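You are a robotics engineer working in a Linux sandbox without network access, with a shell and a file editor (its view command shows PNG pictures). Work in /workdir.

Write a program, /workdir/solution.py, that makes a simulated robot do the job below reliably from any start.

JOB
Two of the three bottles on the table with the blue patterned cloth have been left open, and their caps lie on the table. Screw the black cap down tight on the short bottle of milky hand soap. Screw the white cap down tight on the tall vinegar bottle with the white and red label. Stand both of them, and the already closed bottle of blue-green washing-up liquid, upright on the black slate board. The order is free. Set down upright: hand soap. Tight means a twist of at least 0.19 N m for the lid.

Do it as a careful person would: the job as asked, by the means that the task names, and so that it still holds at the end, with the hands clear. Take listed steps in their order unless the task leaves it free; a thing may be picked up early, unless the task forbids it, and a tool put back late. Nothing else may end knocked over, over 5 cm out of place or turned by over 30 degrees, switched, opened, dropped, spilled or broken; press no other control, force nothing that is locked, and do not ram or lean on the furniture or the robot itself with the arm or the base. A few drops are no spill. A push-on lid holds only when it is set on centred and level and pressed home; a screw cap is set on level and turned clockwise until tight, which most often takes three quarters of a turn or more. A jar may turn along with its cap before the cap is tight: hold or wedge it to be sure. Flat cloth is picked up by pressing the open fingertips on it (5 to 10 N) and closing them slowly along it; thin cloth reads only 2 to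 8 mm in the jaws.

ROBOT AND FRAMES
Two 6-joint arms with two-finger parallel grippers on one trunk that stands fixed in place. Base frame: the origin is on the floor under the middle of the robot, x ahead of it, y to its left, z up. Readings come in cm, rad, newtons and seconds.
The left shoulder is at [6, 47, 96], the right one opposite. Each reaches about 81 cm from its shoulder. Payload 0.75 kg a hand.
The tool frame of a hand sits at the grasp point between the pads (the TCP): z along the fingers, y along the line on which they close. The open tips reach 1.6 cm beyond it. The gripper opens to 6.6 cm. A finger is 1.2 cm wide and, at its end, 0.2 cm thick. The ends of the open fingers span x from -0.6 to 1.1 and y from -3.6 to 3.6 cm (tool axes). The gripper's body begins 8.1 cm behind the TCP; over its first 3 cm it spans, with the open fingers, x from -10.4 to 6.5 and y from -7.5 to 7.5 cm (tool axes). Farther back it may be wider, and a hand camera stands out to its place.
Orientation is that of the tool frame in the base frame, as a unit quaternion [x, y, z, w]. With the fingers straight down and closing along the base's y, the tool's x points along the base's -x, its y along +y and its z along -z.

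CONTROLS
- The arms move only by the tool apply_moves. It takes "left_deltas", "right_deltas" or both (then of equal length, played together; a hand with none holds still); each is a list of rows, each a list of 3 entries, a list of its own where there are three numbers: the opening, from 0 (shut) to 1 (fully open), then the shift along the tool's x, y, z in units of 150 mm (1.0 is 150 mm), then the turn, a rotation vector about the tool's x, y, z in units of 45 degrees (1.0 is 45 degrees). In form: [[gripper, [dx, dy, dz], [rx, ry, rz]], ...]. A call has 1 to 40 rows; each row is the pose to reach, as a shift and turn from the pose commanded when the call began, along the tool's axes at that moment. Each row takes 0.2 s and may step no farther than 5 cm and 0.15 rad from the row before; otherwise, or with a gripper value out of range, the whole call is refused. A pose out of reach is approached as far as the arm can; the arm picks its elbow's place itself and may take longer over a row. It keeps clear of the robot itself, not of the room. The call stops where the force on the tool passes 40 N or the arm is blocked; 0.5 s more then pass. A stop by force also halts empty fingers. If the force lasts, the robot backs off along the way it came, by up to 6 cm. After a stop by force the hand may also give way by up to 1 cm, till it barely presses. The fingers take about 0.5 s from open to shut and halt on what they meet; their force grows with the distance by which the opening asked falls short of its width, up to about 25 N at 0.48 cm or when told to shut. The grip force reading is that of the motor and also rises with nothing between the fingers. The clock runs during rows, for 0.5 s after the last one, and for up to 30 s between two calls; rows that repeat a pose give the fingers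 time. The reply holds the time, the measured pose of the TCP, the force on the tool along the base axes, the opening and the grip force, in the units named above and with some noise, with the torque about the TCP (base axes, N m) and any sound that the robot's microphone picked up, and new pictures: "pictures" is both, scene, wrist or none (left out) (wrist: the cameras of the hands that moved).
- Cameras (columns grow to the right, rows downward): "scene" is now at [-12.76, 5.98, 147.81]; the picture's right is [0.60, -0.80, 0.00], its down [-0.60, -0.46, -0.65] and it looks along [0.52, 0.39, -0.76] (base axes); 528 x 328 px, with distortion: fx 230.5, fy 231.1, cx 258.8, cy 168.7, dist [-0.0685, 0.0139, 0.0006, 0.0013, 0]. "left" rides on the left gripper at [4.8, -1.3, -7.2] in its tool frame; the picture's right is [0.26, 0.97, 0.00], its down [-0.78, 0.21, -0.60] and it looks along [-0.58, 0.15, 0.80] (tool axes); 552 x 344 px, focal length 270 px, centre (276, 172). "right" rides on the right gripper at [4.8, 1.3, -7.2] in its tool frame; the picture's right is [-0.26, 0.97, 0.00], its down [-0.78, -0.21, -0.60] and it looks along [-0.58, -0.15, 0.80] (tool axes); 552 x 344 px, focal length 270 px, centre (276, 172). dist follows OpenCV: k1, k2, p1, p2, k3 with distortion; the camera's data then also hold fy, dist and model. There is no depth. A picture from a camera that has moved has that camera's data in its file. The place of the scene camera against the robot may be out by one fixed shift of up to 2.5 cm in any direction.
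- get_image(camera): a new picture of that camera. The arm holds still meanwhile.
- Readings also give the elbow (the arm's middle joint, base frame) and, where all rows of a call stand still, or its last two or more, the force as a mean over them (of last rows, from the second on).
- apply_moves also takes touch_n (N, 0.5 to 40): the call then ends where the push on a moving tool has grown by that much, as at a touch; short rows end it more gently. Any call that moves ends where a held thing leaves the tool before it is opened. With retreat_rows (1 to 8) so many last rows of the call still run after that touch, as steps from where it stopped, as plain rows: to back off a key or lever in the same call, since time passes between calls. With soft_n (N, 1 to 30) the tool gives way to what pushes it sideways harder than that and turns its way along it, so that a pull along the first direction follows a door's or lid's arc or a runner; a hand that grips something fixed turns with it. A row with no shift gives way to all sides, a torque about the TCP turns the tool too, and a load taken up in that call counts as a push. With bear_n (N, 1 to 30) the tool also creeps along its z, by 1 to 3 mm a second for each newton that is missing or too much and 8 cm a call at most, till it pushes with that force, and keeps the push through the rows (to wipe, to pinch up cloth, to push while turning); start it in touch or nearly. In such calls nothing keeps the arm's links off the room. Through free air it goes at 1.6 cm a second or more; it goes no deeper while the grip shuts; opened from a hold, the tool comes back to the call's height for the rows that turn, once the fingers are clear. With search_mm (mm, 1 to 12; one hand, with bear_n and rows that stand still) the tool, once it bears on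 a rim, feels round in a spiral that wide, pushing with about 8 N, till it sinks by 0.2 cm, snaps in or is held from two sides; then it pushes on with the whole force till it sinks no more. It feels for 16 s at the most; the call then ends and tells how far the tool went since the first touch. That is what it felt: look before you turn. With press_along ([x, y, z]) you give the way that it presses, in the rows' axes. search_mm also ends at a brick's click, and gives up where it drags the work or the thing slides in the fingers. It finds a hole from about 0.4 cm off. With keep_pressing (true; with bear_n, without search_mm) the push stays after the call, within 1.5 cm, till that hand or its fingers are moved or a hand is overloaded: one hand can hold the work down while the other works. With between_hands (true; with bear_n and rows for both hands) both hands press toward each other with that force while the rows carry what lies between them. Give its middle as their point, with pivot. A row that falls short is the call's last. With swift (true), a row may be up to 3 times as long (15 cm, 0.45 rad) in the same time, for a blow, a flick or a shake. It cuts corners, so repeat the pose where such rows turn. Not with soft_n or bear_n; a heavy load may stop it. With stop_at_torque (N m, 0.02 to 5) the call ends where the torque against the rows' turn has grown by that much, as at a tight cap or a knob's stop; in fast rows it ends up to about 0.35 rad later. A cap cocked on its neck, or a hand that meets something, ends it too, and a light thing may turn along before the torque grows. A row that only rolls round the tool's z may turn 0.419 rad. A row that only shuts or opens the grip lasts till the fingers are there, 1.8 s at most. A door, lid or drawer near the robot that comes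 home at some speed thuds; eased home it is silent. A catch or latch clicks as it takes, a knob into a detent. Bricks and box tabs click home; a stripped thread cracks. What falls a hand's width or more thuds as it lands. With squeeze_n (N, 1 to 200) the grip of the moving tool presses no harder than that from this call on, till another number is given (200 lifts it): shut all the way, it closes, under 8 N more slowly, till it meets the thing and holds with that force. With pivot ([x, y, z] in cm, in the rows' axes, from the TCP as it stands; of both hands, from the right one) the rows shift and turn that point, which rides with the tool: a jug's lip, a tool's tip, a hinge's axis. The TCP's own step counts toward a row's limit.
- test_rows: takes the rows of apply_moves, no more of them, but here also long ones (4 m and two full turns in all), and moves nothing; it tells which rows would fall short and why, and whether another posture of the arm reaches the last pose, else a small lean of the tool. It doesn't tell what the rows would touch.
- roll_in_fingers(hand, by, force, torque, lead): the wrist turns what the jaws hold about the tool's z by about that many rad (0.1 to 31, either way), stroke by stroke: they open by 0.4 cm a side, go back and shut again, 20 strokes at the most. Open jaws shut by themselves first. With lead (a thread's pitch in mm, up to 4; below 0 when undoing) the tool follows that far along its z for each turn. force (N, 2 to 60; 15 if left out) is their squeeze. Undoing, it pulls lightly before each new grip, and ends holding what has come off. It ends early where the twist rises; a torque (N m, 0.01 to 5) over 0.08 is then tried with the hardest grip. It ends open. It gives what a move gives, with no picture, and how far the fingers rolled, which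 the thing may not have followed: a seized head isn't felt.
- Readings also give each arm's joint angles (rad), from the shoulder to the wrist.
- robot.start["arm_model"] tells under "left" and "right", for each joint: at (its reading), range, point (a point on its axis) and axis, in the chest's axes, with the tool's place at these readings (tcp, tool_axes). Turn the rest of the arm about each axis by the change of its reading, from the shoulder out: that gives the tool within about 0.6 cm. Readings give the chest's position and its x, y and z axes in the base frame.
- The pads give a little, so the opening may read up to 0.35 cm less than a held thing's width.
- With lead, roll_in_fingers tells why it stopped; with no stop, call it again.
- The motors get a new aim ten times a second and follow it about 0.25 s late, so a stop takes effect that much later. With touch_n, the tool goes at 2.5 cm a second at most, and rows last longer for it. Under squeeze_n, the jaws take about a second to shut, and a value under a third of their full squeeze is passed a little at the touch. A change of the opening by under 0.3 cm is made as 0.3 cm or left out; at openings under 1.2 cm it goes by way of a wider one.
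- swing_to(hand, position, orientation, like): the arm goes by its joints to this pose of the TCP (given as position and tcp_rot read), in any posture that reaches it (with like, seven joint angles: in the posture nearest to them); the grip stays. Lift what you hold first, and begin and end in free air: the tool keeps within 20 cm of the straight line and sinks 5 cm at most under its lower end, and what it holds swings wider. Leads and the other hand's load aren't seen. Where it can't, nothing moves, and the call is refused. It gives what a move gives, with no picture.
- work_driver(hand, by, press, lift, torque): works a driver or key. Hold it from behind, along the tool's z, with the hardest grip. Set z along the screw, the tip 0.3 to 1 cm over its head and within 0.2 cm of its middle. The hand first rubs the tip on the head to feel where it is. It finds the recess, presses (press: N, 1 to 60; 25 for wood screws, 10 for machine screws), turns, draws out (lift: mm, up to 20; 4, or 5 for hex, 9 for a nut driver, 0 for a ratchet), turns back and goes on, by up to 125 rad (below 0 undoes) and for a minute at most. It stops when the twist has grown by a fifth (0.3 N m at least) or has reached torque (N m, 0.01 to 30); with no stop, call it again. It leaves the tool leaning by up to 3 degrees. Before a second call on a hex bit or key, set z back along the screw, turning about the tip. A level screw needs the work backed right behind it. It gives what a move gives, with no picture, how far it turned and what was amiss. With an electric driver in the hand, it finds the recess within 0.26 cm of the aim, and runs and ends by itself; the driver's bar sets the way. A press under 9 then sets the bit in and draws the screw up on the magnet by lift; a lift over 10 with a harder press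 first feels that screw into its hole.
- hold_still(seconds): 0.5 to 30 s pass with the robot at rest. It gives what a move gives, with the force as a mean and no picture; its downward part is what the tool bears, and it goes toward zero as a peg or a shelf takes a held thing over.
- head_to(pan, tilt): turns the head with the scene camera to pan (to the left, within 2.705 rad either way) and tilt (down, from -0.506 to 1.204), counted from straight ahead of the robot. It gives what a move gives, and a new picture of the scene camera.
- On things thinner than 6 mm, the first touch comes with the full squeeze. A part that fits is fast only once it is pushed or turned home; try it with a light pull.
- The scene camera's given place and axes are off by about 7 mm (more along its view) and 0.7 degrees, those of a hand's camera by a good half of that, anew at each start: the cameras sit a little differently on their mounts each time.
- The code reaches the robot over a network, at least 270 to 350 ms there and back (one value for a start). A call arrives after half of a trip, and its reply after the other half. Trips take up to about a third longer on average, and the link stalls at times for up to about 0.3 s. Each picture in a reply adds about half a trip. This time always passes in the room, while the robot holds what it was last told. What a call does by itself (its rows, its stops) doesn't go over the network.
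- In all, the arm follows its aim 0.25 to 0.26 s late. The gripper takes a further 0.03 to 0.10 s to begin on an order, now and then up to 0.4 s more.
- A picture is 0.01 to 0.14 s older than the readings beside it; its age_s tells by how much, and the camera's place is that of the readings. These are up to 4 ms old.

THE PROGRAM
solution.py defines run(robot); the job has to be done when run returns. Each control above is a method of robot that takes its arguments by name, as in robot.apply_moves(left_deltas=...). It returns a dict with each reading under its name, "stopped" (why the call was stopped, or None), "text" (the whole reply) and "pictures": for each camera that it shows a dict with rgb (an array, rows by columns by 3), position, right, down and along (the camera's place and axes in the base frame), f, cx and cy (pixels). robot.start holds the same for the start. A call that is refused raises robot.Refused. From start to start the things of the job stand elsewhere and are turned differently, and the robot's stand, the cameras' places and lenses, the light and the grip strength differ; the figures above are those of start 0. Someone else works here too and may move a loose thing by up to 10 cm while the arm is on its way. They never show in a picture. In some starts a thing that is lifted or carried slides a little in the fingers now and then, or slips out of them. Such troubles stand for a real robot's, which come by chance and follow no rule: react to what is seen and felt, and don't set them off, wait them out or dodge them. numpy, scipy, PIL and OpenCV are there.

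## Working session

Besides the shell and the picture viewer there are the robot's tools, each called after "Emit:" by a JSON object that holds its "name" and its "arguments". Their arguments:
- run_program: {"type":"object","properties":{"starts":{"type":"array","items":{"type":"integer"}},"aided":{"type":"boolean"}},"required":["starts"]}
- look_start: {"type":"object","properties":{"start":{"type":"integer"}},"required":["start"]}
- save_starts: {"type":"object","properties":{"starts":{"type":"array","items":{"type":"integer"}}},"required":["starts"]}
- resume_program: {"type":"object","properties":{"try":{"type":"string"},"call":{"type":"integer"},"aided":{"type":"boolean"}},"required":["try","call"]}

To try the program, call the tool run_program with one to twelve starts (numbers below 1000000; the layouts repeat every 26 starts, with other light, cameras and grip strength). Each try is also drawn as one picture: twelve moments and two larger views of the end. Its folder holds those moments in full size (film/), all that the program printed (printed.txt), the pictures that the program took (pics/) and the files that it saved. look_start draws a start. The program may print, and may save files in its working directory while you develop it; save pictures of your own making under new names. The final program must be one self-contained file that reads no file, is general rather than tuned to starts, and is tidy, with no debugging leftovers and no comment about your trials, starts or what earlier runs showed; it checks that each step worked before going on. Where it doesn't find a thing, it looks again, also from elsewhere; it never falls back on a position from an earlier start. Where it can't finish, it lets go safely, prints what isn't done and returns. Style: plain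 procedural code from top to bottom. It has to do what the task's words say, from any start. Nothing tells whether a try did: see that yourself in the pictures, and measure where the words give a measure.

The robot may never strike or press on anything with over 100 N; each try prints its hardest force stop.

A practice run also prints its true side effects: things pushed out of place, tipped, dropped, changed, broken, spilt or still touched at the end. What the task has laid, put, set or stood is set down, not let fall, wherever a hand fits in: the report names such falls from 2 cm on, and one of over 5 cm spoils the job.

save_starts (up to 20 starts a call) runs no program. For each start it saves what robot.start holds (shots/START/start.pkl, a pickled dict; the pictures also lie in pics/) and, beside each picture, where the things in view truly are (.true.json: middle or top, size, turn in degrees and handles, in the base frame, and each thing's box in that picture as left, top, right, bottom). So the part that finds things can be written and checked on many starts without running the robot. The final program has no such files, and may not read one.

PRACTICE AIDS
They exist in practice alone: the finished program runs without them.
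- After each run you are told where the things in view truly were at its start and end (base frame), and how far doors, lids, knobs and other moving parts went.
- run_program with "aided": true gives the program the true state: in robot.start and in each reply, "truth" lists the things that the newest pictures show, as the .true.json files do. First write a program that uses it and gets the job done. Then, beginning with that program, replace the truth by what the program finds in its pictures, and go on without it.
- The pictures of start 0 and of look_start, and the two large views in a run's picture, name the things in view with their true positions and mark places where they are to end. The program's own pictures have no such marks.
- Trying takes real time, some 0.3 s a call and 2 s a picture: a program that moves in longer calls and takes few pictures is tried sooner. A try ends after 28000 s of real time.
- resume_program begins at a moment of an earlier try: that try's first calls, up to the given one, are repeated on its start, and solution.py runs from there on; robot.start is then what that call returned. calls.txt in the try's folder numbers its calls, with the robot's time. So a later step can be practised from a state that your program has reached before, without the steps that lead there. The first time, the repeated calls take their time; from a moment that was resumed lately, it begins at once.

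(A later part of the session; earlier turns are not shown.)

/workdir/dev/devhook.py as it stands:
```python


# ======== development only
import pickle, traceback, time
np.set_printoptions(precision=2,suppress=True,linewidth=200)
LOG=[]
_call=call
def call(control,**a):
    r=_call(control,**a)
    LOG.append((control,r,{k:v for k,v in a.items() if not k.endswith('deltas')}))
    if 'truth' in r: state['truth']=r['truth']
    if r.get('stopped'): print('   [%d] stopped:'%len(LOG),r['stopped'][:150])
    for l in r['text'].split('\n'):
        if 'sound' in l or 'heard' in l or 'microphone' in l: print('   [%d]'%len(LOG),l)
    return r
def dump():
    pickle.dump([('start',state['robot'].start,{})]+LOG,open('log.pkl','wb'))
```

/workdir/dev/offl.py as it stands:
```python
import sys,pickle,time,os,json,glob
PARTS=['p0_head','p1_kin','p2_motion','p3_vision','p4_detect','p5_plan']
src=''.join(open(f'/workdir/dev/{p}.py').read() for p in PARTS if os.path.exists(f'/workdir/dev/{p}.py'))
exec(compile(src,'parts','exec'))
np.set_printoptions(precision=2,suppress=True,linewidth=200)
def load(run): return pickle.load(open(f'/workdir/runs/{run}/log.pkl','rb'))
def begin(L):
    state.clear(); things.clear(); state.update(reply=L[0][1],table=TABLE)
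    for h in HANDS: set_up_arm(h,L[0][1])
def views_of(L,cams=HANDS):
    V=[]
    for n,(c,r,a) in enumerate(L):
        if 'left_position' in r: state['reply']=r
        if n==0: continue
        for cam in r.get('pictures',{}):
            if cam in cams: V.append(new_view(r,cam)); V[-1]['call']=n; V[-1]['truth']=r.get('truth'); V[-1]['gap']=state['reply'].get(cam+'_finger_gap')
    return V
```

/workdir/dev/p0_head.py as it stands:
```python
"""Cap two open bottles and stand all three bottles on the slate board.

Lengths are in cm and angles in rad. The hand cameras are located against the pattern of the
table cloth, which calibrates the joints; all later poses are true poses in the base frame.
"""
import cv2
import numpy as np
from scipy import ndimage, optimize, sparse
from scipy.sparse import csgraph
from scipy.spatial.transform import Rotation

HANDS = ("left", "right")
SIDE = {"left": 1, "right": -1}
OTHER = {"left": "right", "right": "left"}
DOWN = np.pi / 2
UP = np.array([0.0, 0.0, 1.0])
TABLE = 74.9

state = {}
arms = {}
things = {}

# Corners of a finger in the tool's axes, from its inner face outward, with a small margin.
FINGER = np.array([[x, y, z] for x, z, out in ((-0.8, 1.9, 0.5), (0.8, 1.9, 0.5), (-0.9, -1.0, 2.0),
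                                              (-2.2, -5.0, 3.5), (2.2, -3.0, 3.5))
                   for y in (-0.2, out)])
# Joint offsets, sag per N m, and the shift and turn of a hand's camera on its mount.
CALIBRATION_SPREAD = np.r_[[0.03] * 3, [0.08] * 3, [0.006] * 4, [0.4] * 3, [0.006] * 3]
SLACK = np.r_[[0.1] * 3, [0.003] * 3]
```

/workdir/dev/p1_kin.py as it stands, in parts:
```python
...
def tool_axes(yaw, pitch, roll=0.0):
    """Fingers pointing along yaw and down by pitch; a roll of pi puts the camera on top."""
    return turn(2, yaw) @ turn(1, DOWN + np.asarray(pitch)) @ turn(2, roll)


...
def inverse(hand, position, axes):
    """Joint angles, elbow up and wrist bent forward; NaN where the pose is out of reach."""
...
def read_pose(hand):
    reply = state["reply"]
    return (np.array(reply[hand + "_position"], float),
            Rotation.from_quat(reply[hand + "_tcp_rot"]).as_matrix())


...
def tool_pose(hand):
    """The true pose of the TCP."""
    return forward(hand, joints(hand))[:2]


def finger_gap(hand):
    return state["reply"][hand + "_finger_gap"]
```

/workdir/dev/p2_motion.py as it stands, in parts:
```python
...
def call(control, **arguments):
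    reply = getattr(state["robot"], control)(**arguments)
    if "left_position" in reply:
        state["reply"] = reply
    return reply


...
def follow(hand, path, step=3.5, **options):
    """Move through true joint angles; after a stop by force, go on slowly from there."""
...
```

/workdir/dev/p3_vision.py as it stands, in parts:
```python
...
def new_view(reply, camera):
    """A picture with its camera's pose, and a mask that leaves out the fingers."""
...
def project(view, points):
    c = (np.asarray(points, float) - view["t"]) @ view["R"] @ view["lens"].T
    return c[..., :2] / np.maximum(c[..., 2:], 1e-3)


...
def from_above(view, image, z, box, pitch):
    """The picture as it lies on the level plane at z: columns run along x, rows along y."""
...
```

View /workdir/pics/t.png

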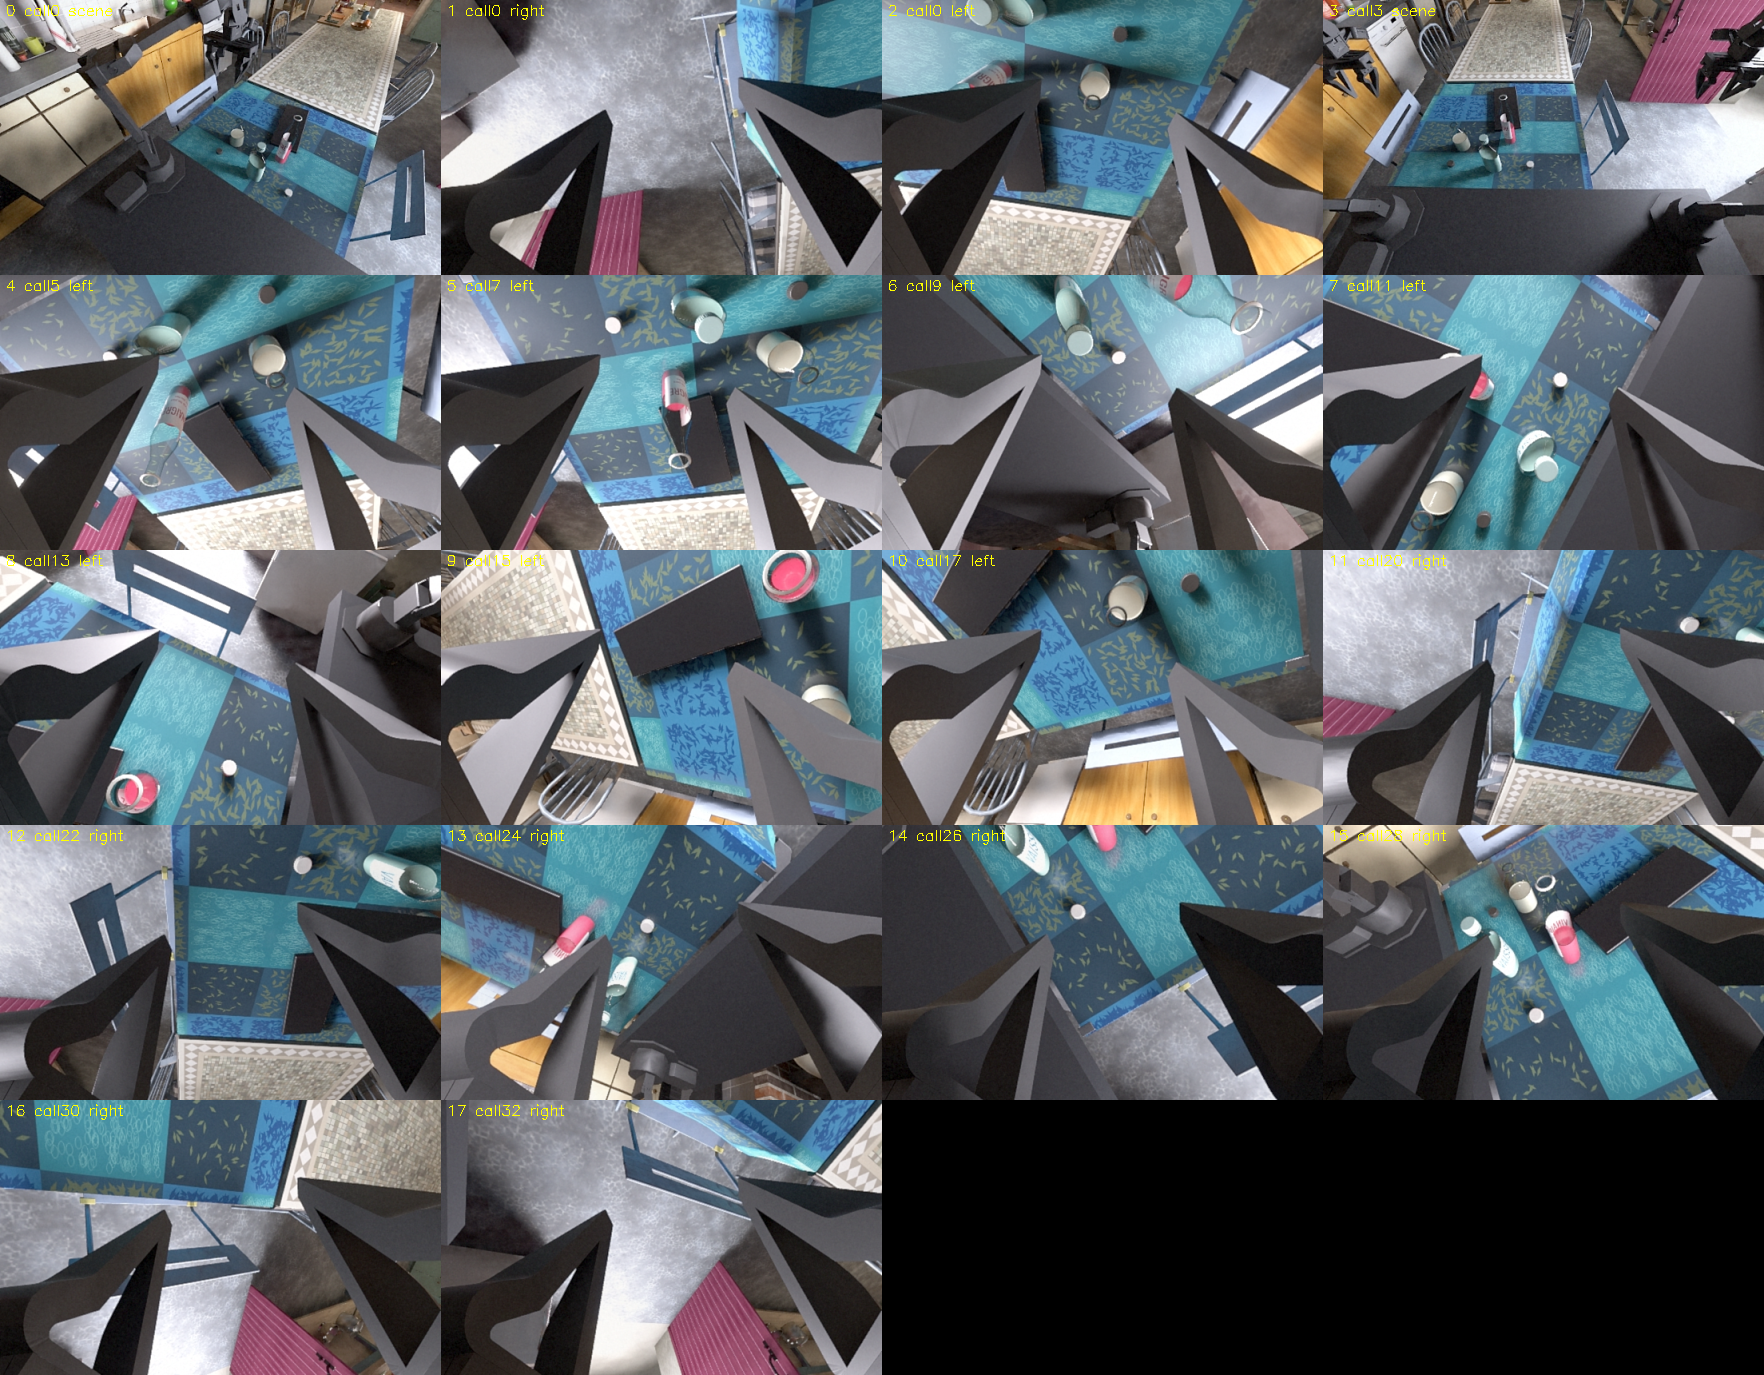

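```bash
cd /workdir/dev; cat > t_lay.py <<'E'
import json,glob,pickle,numpy as np
for s in range(26):
    T={}
    for f in glob.glob(f'../shots/{s}/pics/*.true.json')+glob.glob(f'../shots/{s}/*.true.json'):
        d=json.load(open(f))
        for t in (d if isinstance(d,list) else d.get('things',d)):
            c=t.get('centre') or t.get('middle') or t.get('top')
            n=t['name']
            if n=='lid': n='lid%.0f%s'%(c[2],'L' if False else '')+'_%.0f'%c[1]
            T[n]=(c,t.get('yaw') or t.get('turn'))
    print(s,' | '.join('%s %.1f %.1f%s'%(k[:5],v[0][0],v[0][1],' %.0f'%v[1] if k[:4] in('slat','wash') and v[1] is not None else '') for k,v in sorted(T.items()) if not k.startswith('lid94')))
E
ls ../shots/0 ../shots/0/pics; head -c 900 ../shots/0/pics/*scene.true.json; python3 t_lay.py
```

```text
../shots/0:
pics
start.pkl

../shots/0/pics:
000_left.json
000_left.png
000_left.true.json
000_right.json
000_right.png
000_right.true.json
000_scene.json
000_scene.png
000_scene.true.json
{"time_s": 0.0, "things": [{"name": "washing-up liquid bottle", "centre": [30.8, 18.3, 84.8], "size": [7.6, 4.5, 19.8], "yaw": 74.0, "tilt": 0, "foot_top_z": [74.9, 94.7], "box": [294, 177, 319, 217]}, {"name": "slate board", "centre": [67.9, 17.2, 75.8], "size": [33.0, 13.0, 1.8], "yaw": -170.0, "tilt": 0, "foot_top_z": [74.9, 76.7], "box": [323, 124, 371, 183]}, {"name": "hand soap bottle", "centre": [42.0, 34.0, 82.8], "size": [6.4, 6.4, 15.8], "yaw": 0.0, "tilt": 0, "foot_top_z": [74.9, 90.7], "box": [275, 140, 294, 175]}, {"name": "vinegar cleaner bottle", "centre": [45.6, 12.7, 88.3], "size": [5.0, 5.0, 26.8], "yaw": -153.0, "tilt": 0, "foot_top_z": [74.9, 101.7], "box": [329, 133, 362, 195]}, {"name": "lid", "centre": [30.8, 18.3, 94.2], "size": [3.0, 3.0, 1.6], "yaw":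 74.0, "tilt": 0, "foot_top_z": [93.4, 95.0], "box": [307, 170, 319, 181]}, {"name": "lid", "centre": [32.0, 37.0,0 hand  42.0 34.0 | lid76 32.0 37.0 | slate 67.9 17.2 -170 | vineg 45.6 12.7 | washi 30.8 18.3 74
1 hand  42.0 4.0 | lid76 32.0 -27.0 | lid76 32.0 7.0 | slate 64.0 -10.0 | vineg 31.3 -17.6 | washi 38.5 -7.1 -48
2 hand  42.0 24.0 | lid76 32.0 27.0 | slate 64.0 10.0 | vineg 42.0 -4.0 | washi 42.8 6.1 -108
3 hand  37.0 24.0 | lid76 27.0 -7.0 | lid76 27.0 27.0 | slate 62.7 8.7 7 | vineg 29.9 0.1 | washi 30.1 12.0 43
4 hand  37.0 19.0 | lid76 27.0 -12.0 | lid76 27.0 22.0 | slate 58.5 4.8 -178 | vineg 37.0 -9.0 | washi 27.8 -3.7 -110
5 hand  42.0 14.0 | lid76 32.0 -17.0 | lid76 32.0 17.0 | slate 62.3 -5.2 -179 | vineg 40.3 -6.9 | washi 30.9 -5.0 122
6 hand  42.0 4.0 | lid76 32.0 -27.0 | lid76 32.0 7.0 | slate 63.4 -12.4 1 | vineg 42.0 -24.0 | washi 33.1 -16.2 -87
7 hand  42.0 14.0 | lid76 32.0 -17.0 | lid76 32.0 17.0 | slate 60.7 -2.9 171 | vineg 32.2 -7.1 | washi 28.1 2.5 -65
8 hand  37.0 29.0 | lid76 27.0 32.0 | slate 63.8 12.6 -174 | vineg 28.9 3.4 | washi 39.2 15.2 -70
9 hand  37.0 19.0 | lid76 27.0 -12.0 | lid76 27.0 22.0 | slate 59.0 5.0 | vineg 32.8 -2.9 | washi 36.2 6.2 157
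10 hand  42.0 24.0 | lid76 32.0 27.0 | slate 64.7 9.2 179 | vineg 36.2 2.7 | washi 32.0 11.3 -26
11 hand  37.0 14.0 | lid76 27.0 -17.0 | lid76 27.0 17.0 | slate 59.0 0.0 | vineg 28.0 -6.6 | washi 36.6 1.7 -33
12 hand  42.0 4.0 | lid76 32.0 -27.0 | lid76 32.0 7.0 | slate 64.0 -10.0 | vineg 31.6 -18.1 | washi 42.0 -7.9 -129
13 hand  37.0 19.0 | lid76 27.0 -12.0 | lid76 27.0 22.0 | slate 59.0 5.0 | vineg 37.0 -9.0 | washi 33.1 1.3 -49
14 hand  37.0 -1.0 | lid76 27.0 -32.0 | slate 66.0 -17.2 4 | vineg 37.0 -29.0 | washi 36.8 -16.8 103
15 hand  37.0 24.0 | lid76 27.0 -7.0 | lid76 27.0 27.0 | slate 62.8 6.6 1 | vineg 30.0 -13.1 | washi 29.2 10.3 -163
16 hand  37.0 19.0 | lid76 27.0 -12.0 | lid76 27.0 22.0 | slate 59.0 5.0 | vineg 32.8 -1.7 | washi 37.3 7.3 -84
17 hand  37.0 14.0 | lid76 27.0 -17.0 | lid76 27.0 17.0 | slate 59.0 0.0 | vineg 28.5 -7.6 | washi 37.2 0.5 -95
18 hand  37.0 14.0 | lid76 27.0 -17.0 | lid76 27.0 17.0 | slate 59.5 -1.5 -5 | vineg 36.9 -9.0 | washi 31.4 1.9 55
19 hand  37.0 14.0 | lid76 27.0 -17.0 | lid76 27.0 17.0 | slate 59.0 0.0 | vineg 37.0 -14.0 | washi 29.3 -3.6 49
20 hand  42.0 4.0 | lid76 32.0 -27.0 | slate 67.4 -10.6 2 | vineg 42.0 -24.0 | washi 33.8 -19.2 162
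21 hand  42.0 24.0 | lid76 32.0 27.0 | slate 63.0 9.4 -176 | vineg 34.5 0.6 | washi 30.0 8.6 -159
22 hand  42.0 24.0 | lid76 32.0 27.0 | slate 64.0 10.0 | vineg 34.4 -0.7 | washi 32.2 13.6 175
23 hand  37.0 19.0 | lid76 27.0 -12.0 | lid76 27.0 22.0 | slate 60.4 1.7 175 | vineg 37.0 -9.0 | washi 37.2 0.3 26
24 hand  37.0 19.0 | lid76 27.0 -12.0 | lid76 27.0 22.0 | slate 59.0 5.0 | vineg 28.6 -6.1 | washi 30.6 6.4 -15
25 hand  41.8 -14.3 | lid76 37.0 -32.0 | slate 68.8 -17.8 173 | vineg 45.0 -23.0 | washi 31.6 -19.3 130
```

```bash
cd /workdir/dev; cat > t_crop.py <<'E'
from offl import *
RUNS=['009_start0','009_start2','009_start4','009_start11','009_start14','009_start25']
def truth_of(V,S):
    T={}
    for v in [S]+V:
        for t in v['truth'] or []:
            n=t['name'].split()[0]; c=t['centre']
            if n=='lid':
                if c[2]>80: continue
                n='lid%d'%round(c[1])
            T[n]=t
    l=sorted([k for k in T if k[:3]=='lid'],key=lambda k:T[k]['centre'][1])
    o={'soap':T['hand'],'vinegar':T['vinegar'],'washing':T['washing-up'],'slate':T['slate'],'white':T[l[0]],'black':T[l[-1]]}
    return o
if __name__=='__main__':
    rows=[]
    for name,h,R in (('black',0.8,4),('white',0.8,4),('soap',8,11),('vinegar',14,17),('washing',11,13)):
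        ims=[]
        for run in RUNS:
            V,S,st,ar=pickle.load(open(f'../runs/{run}/cal.pkl','rb')); T=truth_of(V,S); k=0
            p=np.r_[T[name]['centre'][:2],TABLE+h]
            for v in [S]+V[::-1]:
                u=project(v,p).astype(int)
                if 20<u[0]<530 and 20<u[1]<320 and v['mask'][u[1],u[0]] and k<4 and (v is not S or run in RUNS[:2]):
                    r=R*v['lens'][0,0]/np.linalg.norm(p-v['t']); k+=1
                    M=np.array([[75/r,0,75-u[0]*75/r],[0,75/r,75-u[1]*75/r]])
                    ims.append(cv2.warpAffine((255*(v['rgb'][:,:,::-1]/255.)**0.8).astype(np.uint8),M,(150,150),flags=cv2.INTER_CUBIC))
        ims=(ims+[ims[0]*0]*24)[:24]
        rows+= [np.hstack(ims[:12]),np.hstack(ims[12:])]
    cv2.imwrite('../pics/t.png',np.vstack(rows))
E
python3 t_crop.py
```

```text
(no output)
```

View /workdir/pics/t.png

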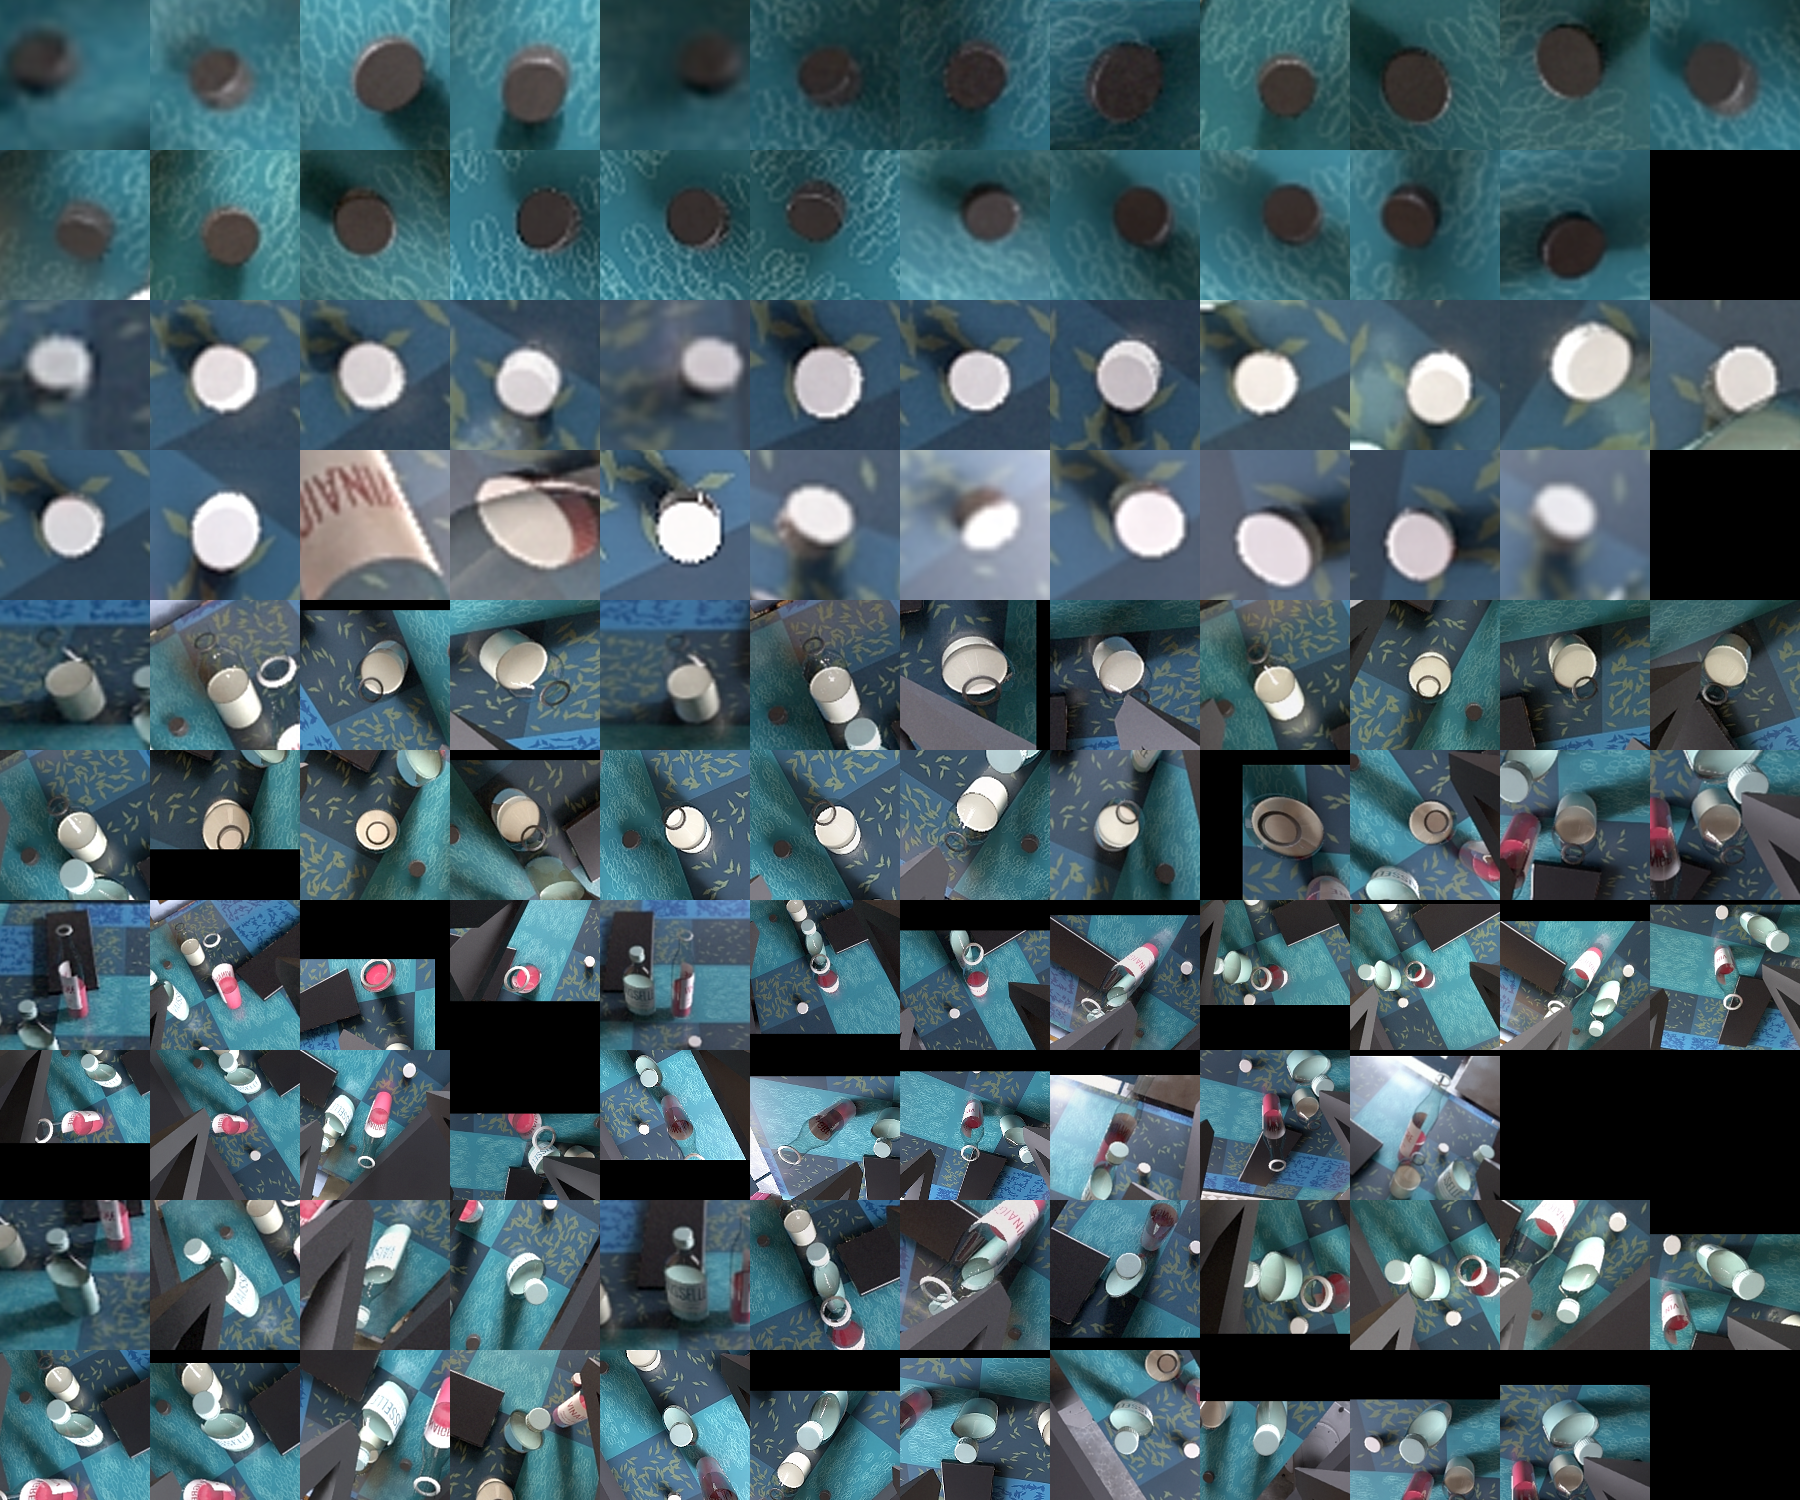

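```bash
cd /workdir/dev; cat > probe5.py <<'E'
def run(robot):
    V,S,st,ar=pickle.load(open('/workdir/runs/009_start11/cal.pkl','rb'))
    state.update(st); arms.update(ar)
    state.update(robot=robot,reply=robot.start)
    for h in HANDS: arms[h]['command']=read_pose(h)
    try:
        follow('right',inverse('right',[33,-12,116],tool_axes(DOWN,0.0,np.pi-0.2)))
        for g in (1.0,0.45):
            arms['left']['grip']=g
            for yaw in (-2.6,-DOWN,0,DOWN) if g==1 else (DOWN,0):
                follow('left',inverse('left',[33,18,108],tool_axes(yaw,DOWN))); call('hold_still',seconds=0.5)
                r=call('get_image',camera='right')
        arms['left']['grip']=1.0
        for roll in (0,1.5,3.0):
            follow('left',inverse('left',[42,18,116],tool_axes(-0.3,0.2,roll))); call('hold_still',seconds=0.5)
            r=call('get_image',camera='right')
    except Exception: traceback.print_exc()
    dump()
E
cat p0_head.py p1_kin.py p2_motion.py p3_vision.py devhook.py probe5.py > ../solution.py; tail -3 ../runs/009_start11/calls.txt
```

```text
31 74.0 s apply_moves
32 75.0 s apply_moves
33 77.7 s apply_moves
```

Emit:
{"name": "resume_program", "arguments": {"try": "009_start11", "call": 33}}

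```text
start 11: the program ran to its end; ended at 130 s after 28 calls; force stops 0; side effects: none; picture: runs/010_start11/film.png
truly, at the start (base frame, cm): washing-up liquid bottle middle [36.6, 1.7, 84.8], turned -33.0 degrees; slate board middle [59.0, 0.0, 75.8], turned 0.0 degrees; hand soap bottle middle [37.0, 14.0, 82.8], turned 0.0 degrees; vinegar cleaner bottle middle [28.0, -6.6, 88.3], turned 179.0 degrees; lid middle [36.6, 1.7, 94.2], turned -33.0 degrees; lid middle [27.0, 17.0, 75.7], turned 0.0 degrees; lid middle [27.0, -17.0, 75.7], turned 0.0 degrees
truly, at the end (base frame, cm): washing-up liquid bottle middle [36.6, 1.7, 84.8], turned -33.0 degrees; slate board middle [59.0, 0.0, 75.8], turned 0.0 degrees; hand soap bottle middle [37.0, 14.0, 82.8], turned 0.0 degrees; vinegar cleaner bottle middle [28.0, -6.6, 88.3], turned 179.0 degrees; lid middle [36.6, 1.7, 94.2], turned -33.0 degrees; lid middle [27.0, -17.0, 75.7], turned 0.0 degrees; lid middle [27.0, 17.0, 75.7], turned 0.0 degrees
```

```bash
cd /workdir/dev; cat > t_grip.py <<'E'
from offl import *
V,S,st,ar=pickle.load(open('/workdir/runs/009_start11/cal.pkl','rb')); state.update(st); arms.update(ar)
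L=load('010_start11'); G=[]
for n,(c,r,a) in enumerate(L):
    if 'left_position' in r: state['reply']=r
    if c=='get_image': G.append((new_view(r,'right'),tool_pose('left'),finger_gap('left')))
pickle.dump(G,open('G.pkl','wb'))
ims=[]
for v,(p,R),g in G:
    # rectify onto the tool plane that faces the camera best
    d=R.T@(v['t']-p); ax=0 if abs(d[0])>abs(d[1]) else 1; u=R[:,1-ax]
    k=18.; o=p-13*u-27*R[:,2]
    H=v['lens']@v['R'].T@np.c_[u/k,R[:,2]/k,o-v['t']]
    im=cv2.warpPerspective((255*(v['rgb'][:,:,::-1]/255.)**0.5).astype(np.uint8),H,(int(26*k),int(30*k)),flags=cv2.INTER_CUBIC|cv2.WARP_INVERSE_MAP)
    for i in range(-12,13,2):
        for j in range(-26,3,2): cv2.circle(im,(int((i+13)*k),int((j+27)*k)),2 if i%10==0 or j%10==0 else 1,(0,0,255),-1)
    cv2.putText(im,'%s cam %s gap %.1f'%('yx'[ax],d.round(0),g),(5,15),0,0.5,(0,255,255),1); ims.append(im)
ims=ims[:8]
cv2.imwrite('../pics/t.png',np.vstack([np.hstack(ims[:4]),np.hstack(ims[4:])]))
E
python3 t_grip.py
```

```text
(no output)
```

View /workdir/pics/t.png

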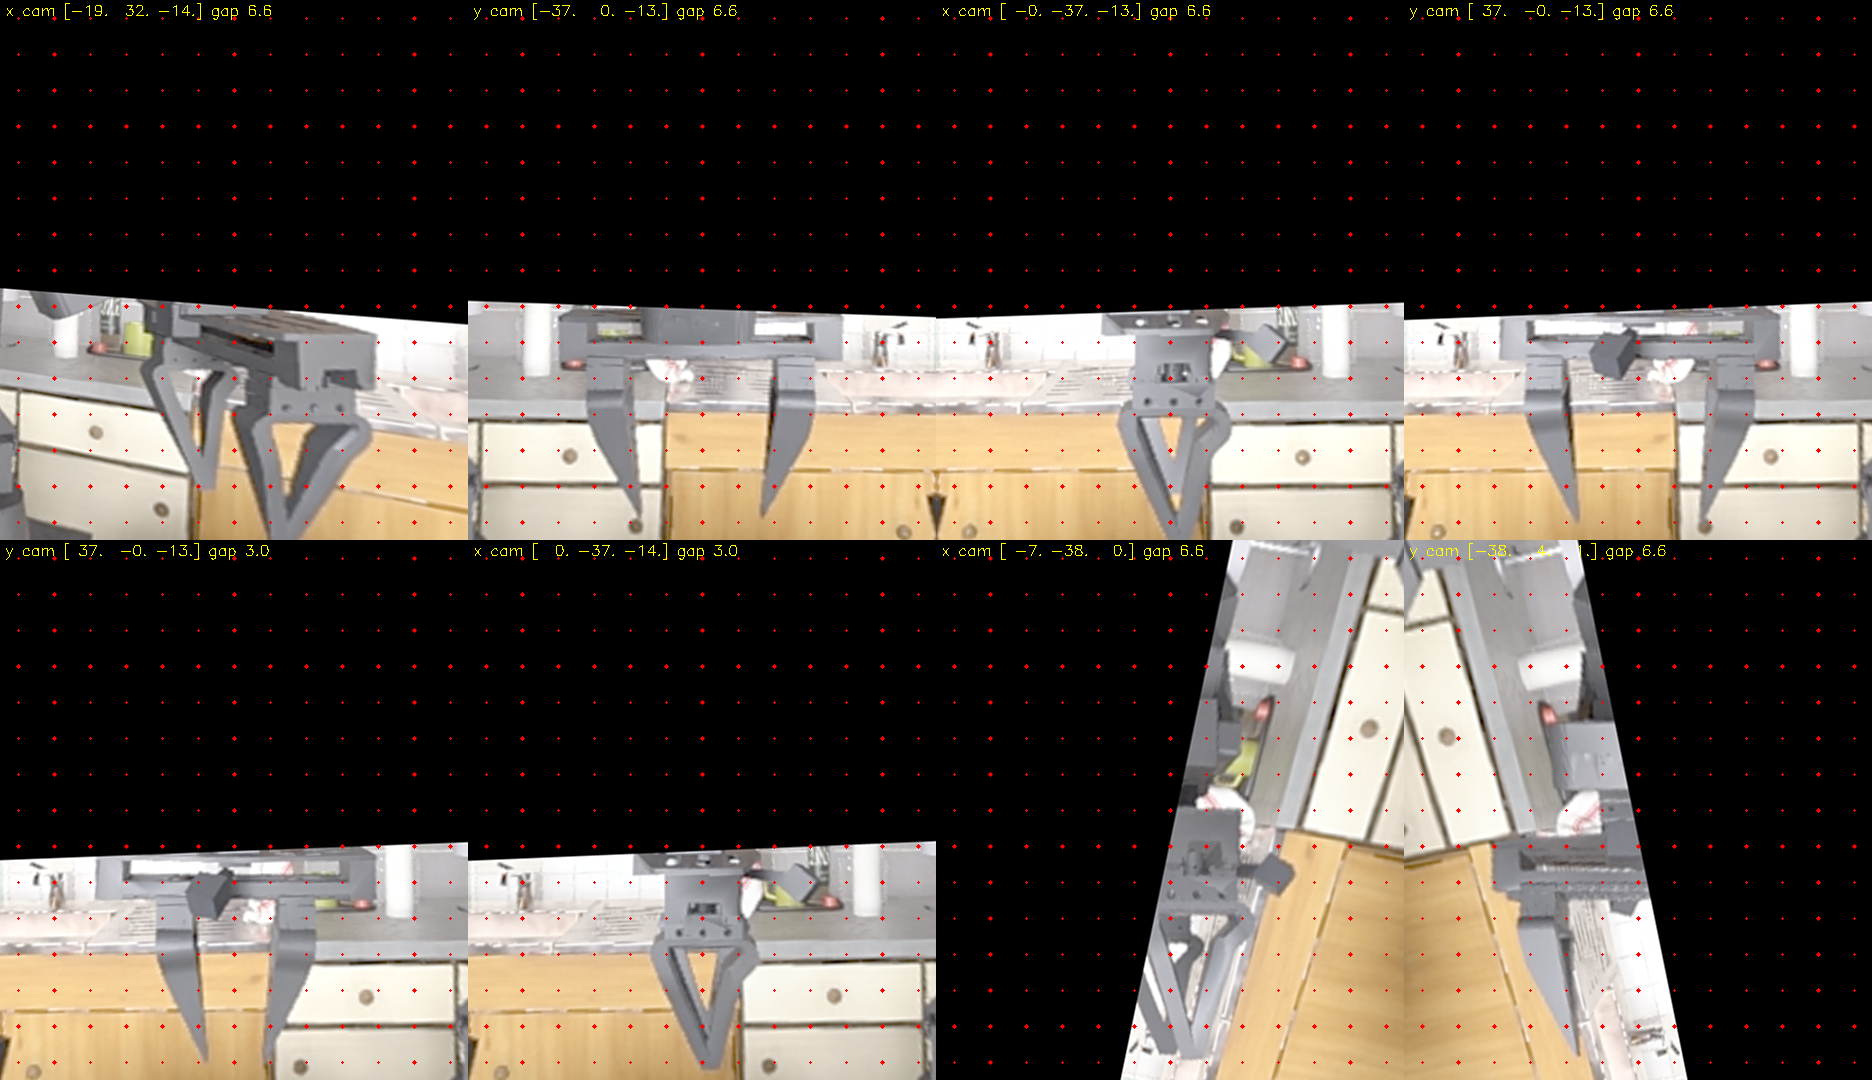

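```bash
cd /workdir/dev; sed -i 's/\[33,-12,116\],tool_axes(DOWN,0.0,np.pi-0.2)/[33,-16,120],tool_axes(DOWN,-0.38,np.pi)/; s/for g in (1.0,0.45)/for g in (1.0,)/; s/(-2.6,-DOWN,0,DOWN) if/(-2.6,-DOWN,0,0.8,DOWN) if/; s/\[42,18,116\]/[48,18,120]/' probe5.py; cat p0_head.py p1_kin.py p2_motion.py p3_vision.py devhook.py probe5.py > ../solution.py; sed -i 's/010_start11/011_start11/' t_grip.py
```

```text
(no output)
```

Emit:
{"name": "resume_program", "arguments": {"try": "009_start11", "call": 33}}

```text
start 11: the program ran to its end; ended at 126 s after 25 calls; force stops 0; side effects: none; picture: runs/011_start11/film.png
truly, at the start (base frame, cm): washing-up liquid bottle middle [36.6, 1.7, 84.8], turned -33.0 degrees; slate board middle [59.0, 0.0, 75.8], turned 0.0 degrees; hand soap bottle middle [37.0, 14.0, 82.8], turned 0.0 degrees; vinegar cleaner bottle middle [28.0, -6.6, 88.3], turned 179.0 degrees; lid middle [36.6, 1.7, 94.2], turned -33.0 degrees; lid middle [27.0, 17.0, 75.7], turned 0.0 degrees; lid middle [27.0, -17.0, 75.7], turned 0.0 degrees
truly, at the end (base frame, cm): washing-up liquid bottle middle [36.6, 1.7, 84.8], turned -33.0 degrees; slate board middle [59.0, 0.0, 75.8], turned 0.0 degrees; hand soap bottle middle [37.0, 14.0, 82.8], turned 0.0 degrees; vinegar cleaner bottle middle [28.0, -6.6, 88.3], turned 179.0 degrees; lid middle [36.6, 1.7, 94.2], turned -33.0 degrees
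```

```bash
cd /workdir/dev; python3 t_grip.py; cat ../runs/011_start11/printed.txt
```

```text
(no output)
```

View /workdir/pics/t.png

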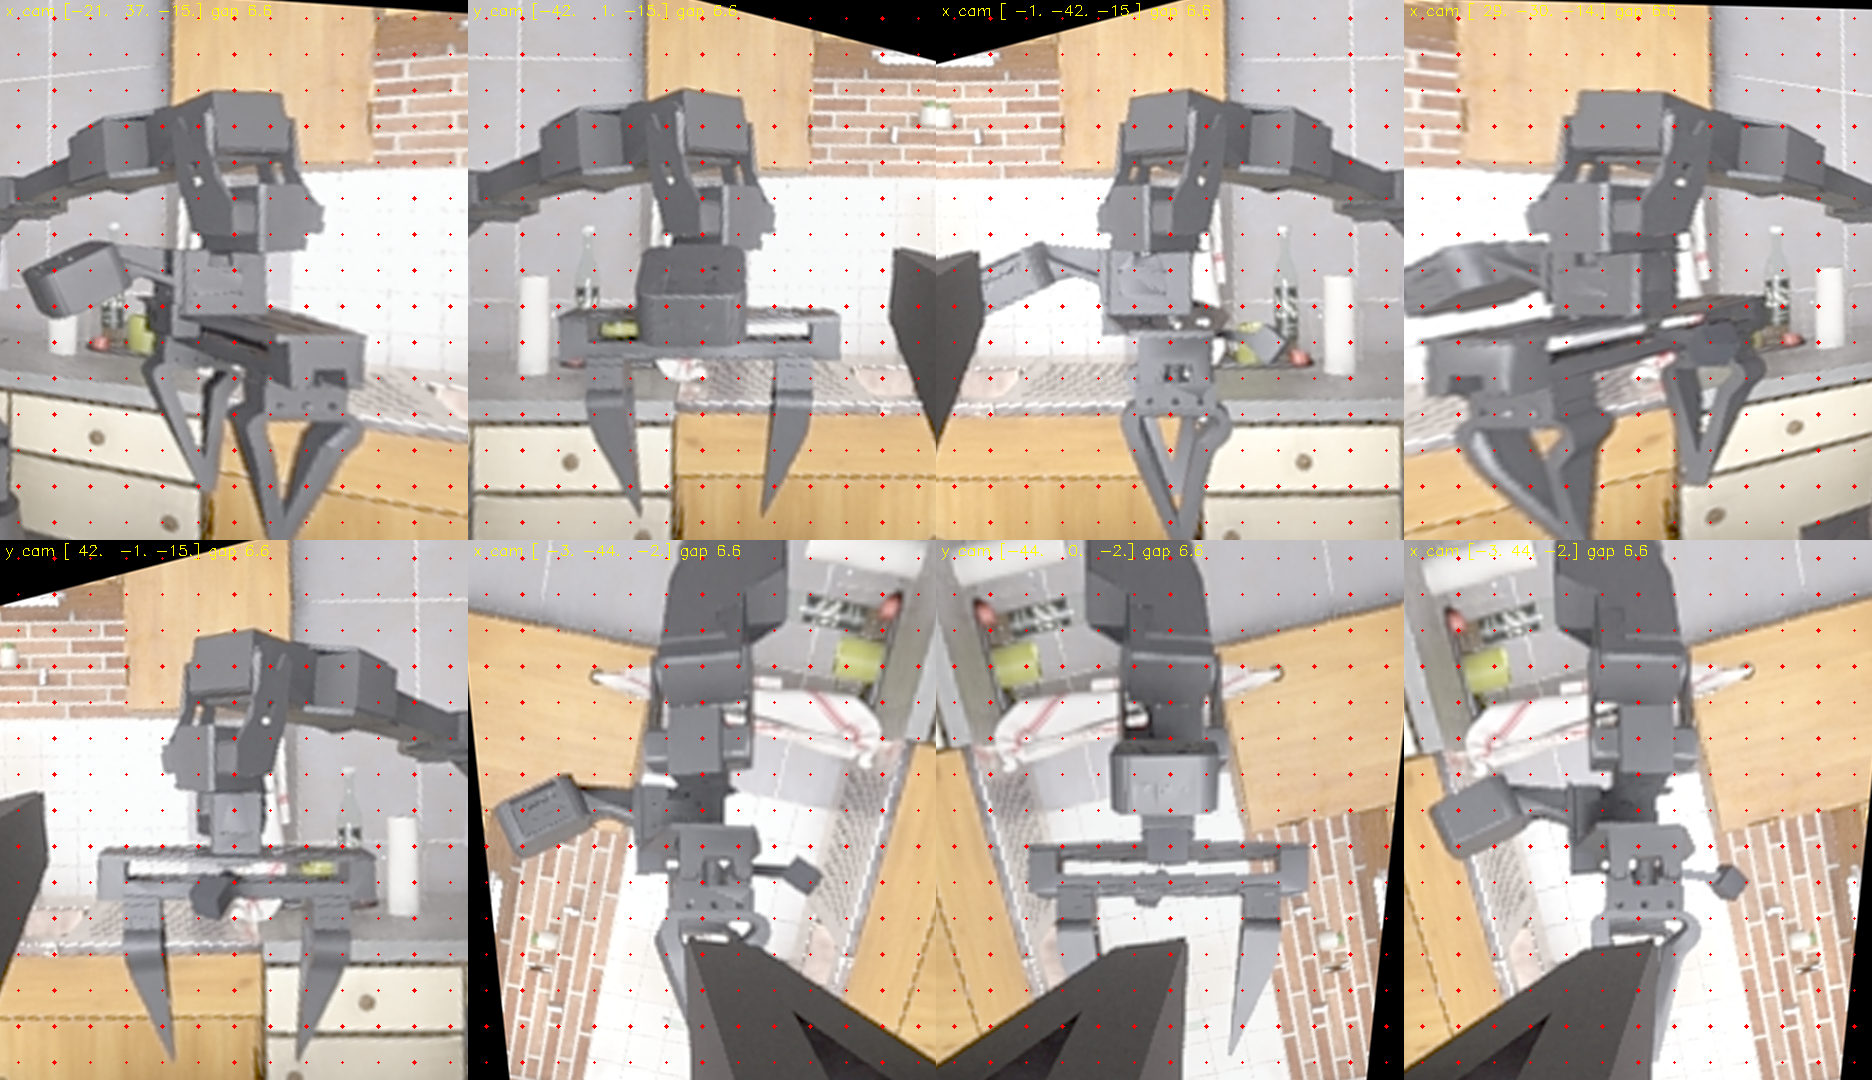

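```bash
cd /workdir/dev
cat > t_col.py <<'E'
from t_crop import *
D={}
for run in RUNS:
    V,S,st,ar=pickle.load(open(f'../runs/{run}/cal.pkl','rb')); T=truth_of(V,S); state.update(st)
    for v in V:
        lg=np.log(cv2.GaussianBlur(v['rgb'].astype(np.float32),(0,0),1.0)+6)
        y0=T['soap']['centre'][1]-14 if run[-2:]!='25' else -15
        im,seen=from_above(v,lg,TABLE,(20,88,y0-38,y0+38),1.0)
        med=np.median(im[seen],0) if seen.sum()>100 else None
        if med is None: continue
        D.setdefault('cloth',[]).append([med[1],med[0]-med[1],med[1]-med[2],0])
        for name,h in (('black',1.6),('white',1.6),('soap',6.2),('vinegar',9.2),('washing',9.5),('washing',20.1),('slate',1.8)):
            p=np.r_[T[name]['centre'][:2],TABLE+h]; u=project(v,p).round().astype(int)
            if 5<u[0]<545 and 5<u[1]<338 and v['mask'][u[1],u[0]]:
                c=lg[u[1],u[0]]; D.setdefault(name+str(h),[]).append([c[1],c[0]-c[1],c[1]-c[2],c[1]-med[1]])
for k,d in D.items():
    d=np.array(d); print(k.ljust(12),len(d),*[n+str(np.percentile(d[:,i],[3,15,50,85,97])) for i,n in enumerate(['L','a','b','dL'])])
E
python3 t_col.py
```

```text
cloth        84 L[4.28 4.39 4.57 4.78 4.9 ] a[-0.65 -0.59 -0.49 -0.31 -0.21] b[-0.34 -0.22 -0.15 -0.09 -0.05] dL[0. 0. 0. 0. 0.]
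black1.6     32 L[3.37 3.49 3.72 4.04 4.08] a[-0.12  0.01  0.11  0.14  0.17] b[-0.06 -0.03  0.02  0.05  0.08] dL[-1.19 -1.03 -0.87 -0.64 -0.58]
soap6.2      34 L[4.22 4.58 5.25 5.44 5.46] a[0.01 0.03 0.05 0.12 0.16] b[0.03 0.05 0.1  0.14 0.15] dL[-0.27  0.07  0.63  0.85  0.99]
vinegar9.2   34 L[3.47 3.67 4.38 4.99 5.55] a[-0.01  0.01  0.63  0.96  1.26] b[-0.38 -0.29 -0.16 -0.    0.08] dL[-1.27 -0.77 -0.16  0.47  0.93]
washing9.5   36 L[4.66 4.86 5.07 5.26 5.35] a[-0.26 -0.21 -0.19 -0.15 -0.12] b[-0.01  0.01  0.03  0.09  0.11] dL[0.06 0.21 0.5  0.71 0.84]
slate1.8     36 L[3.21 3.34 3.57 3.84 4.63] a[0.   0.04 0.07 0.11 0.22] b[-0.14 -0.11 -0.07  0.01  0.08] dL[-1.18 -1.08 -0.97 -0.66 -0.2 ]
white1.6     38 L[4.85 5.23 5.38 5.52 5.56] a[-0.06  0.01  0.03  0.04  0.07] b[-0.05 -0.04 -0.01  0.04  0.1 ] dL[0.26 0.66 0.84 0.92 1.  ]
washing20.1  24 L[5.07 5.12 5.26 5.33 5.36] a[-0.17 -0.14 -0.13 -0.11 -0.07] b[-0.05 -0.04 -0.02  0.04  0.05] dL[0.38 0.55 0.61 0.76 0.83]
```

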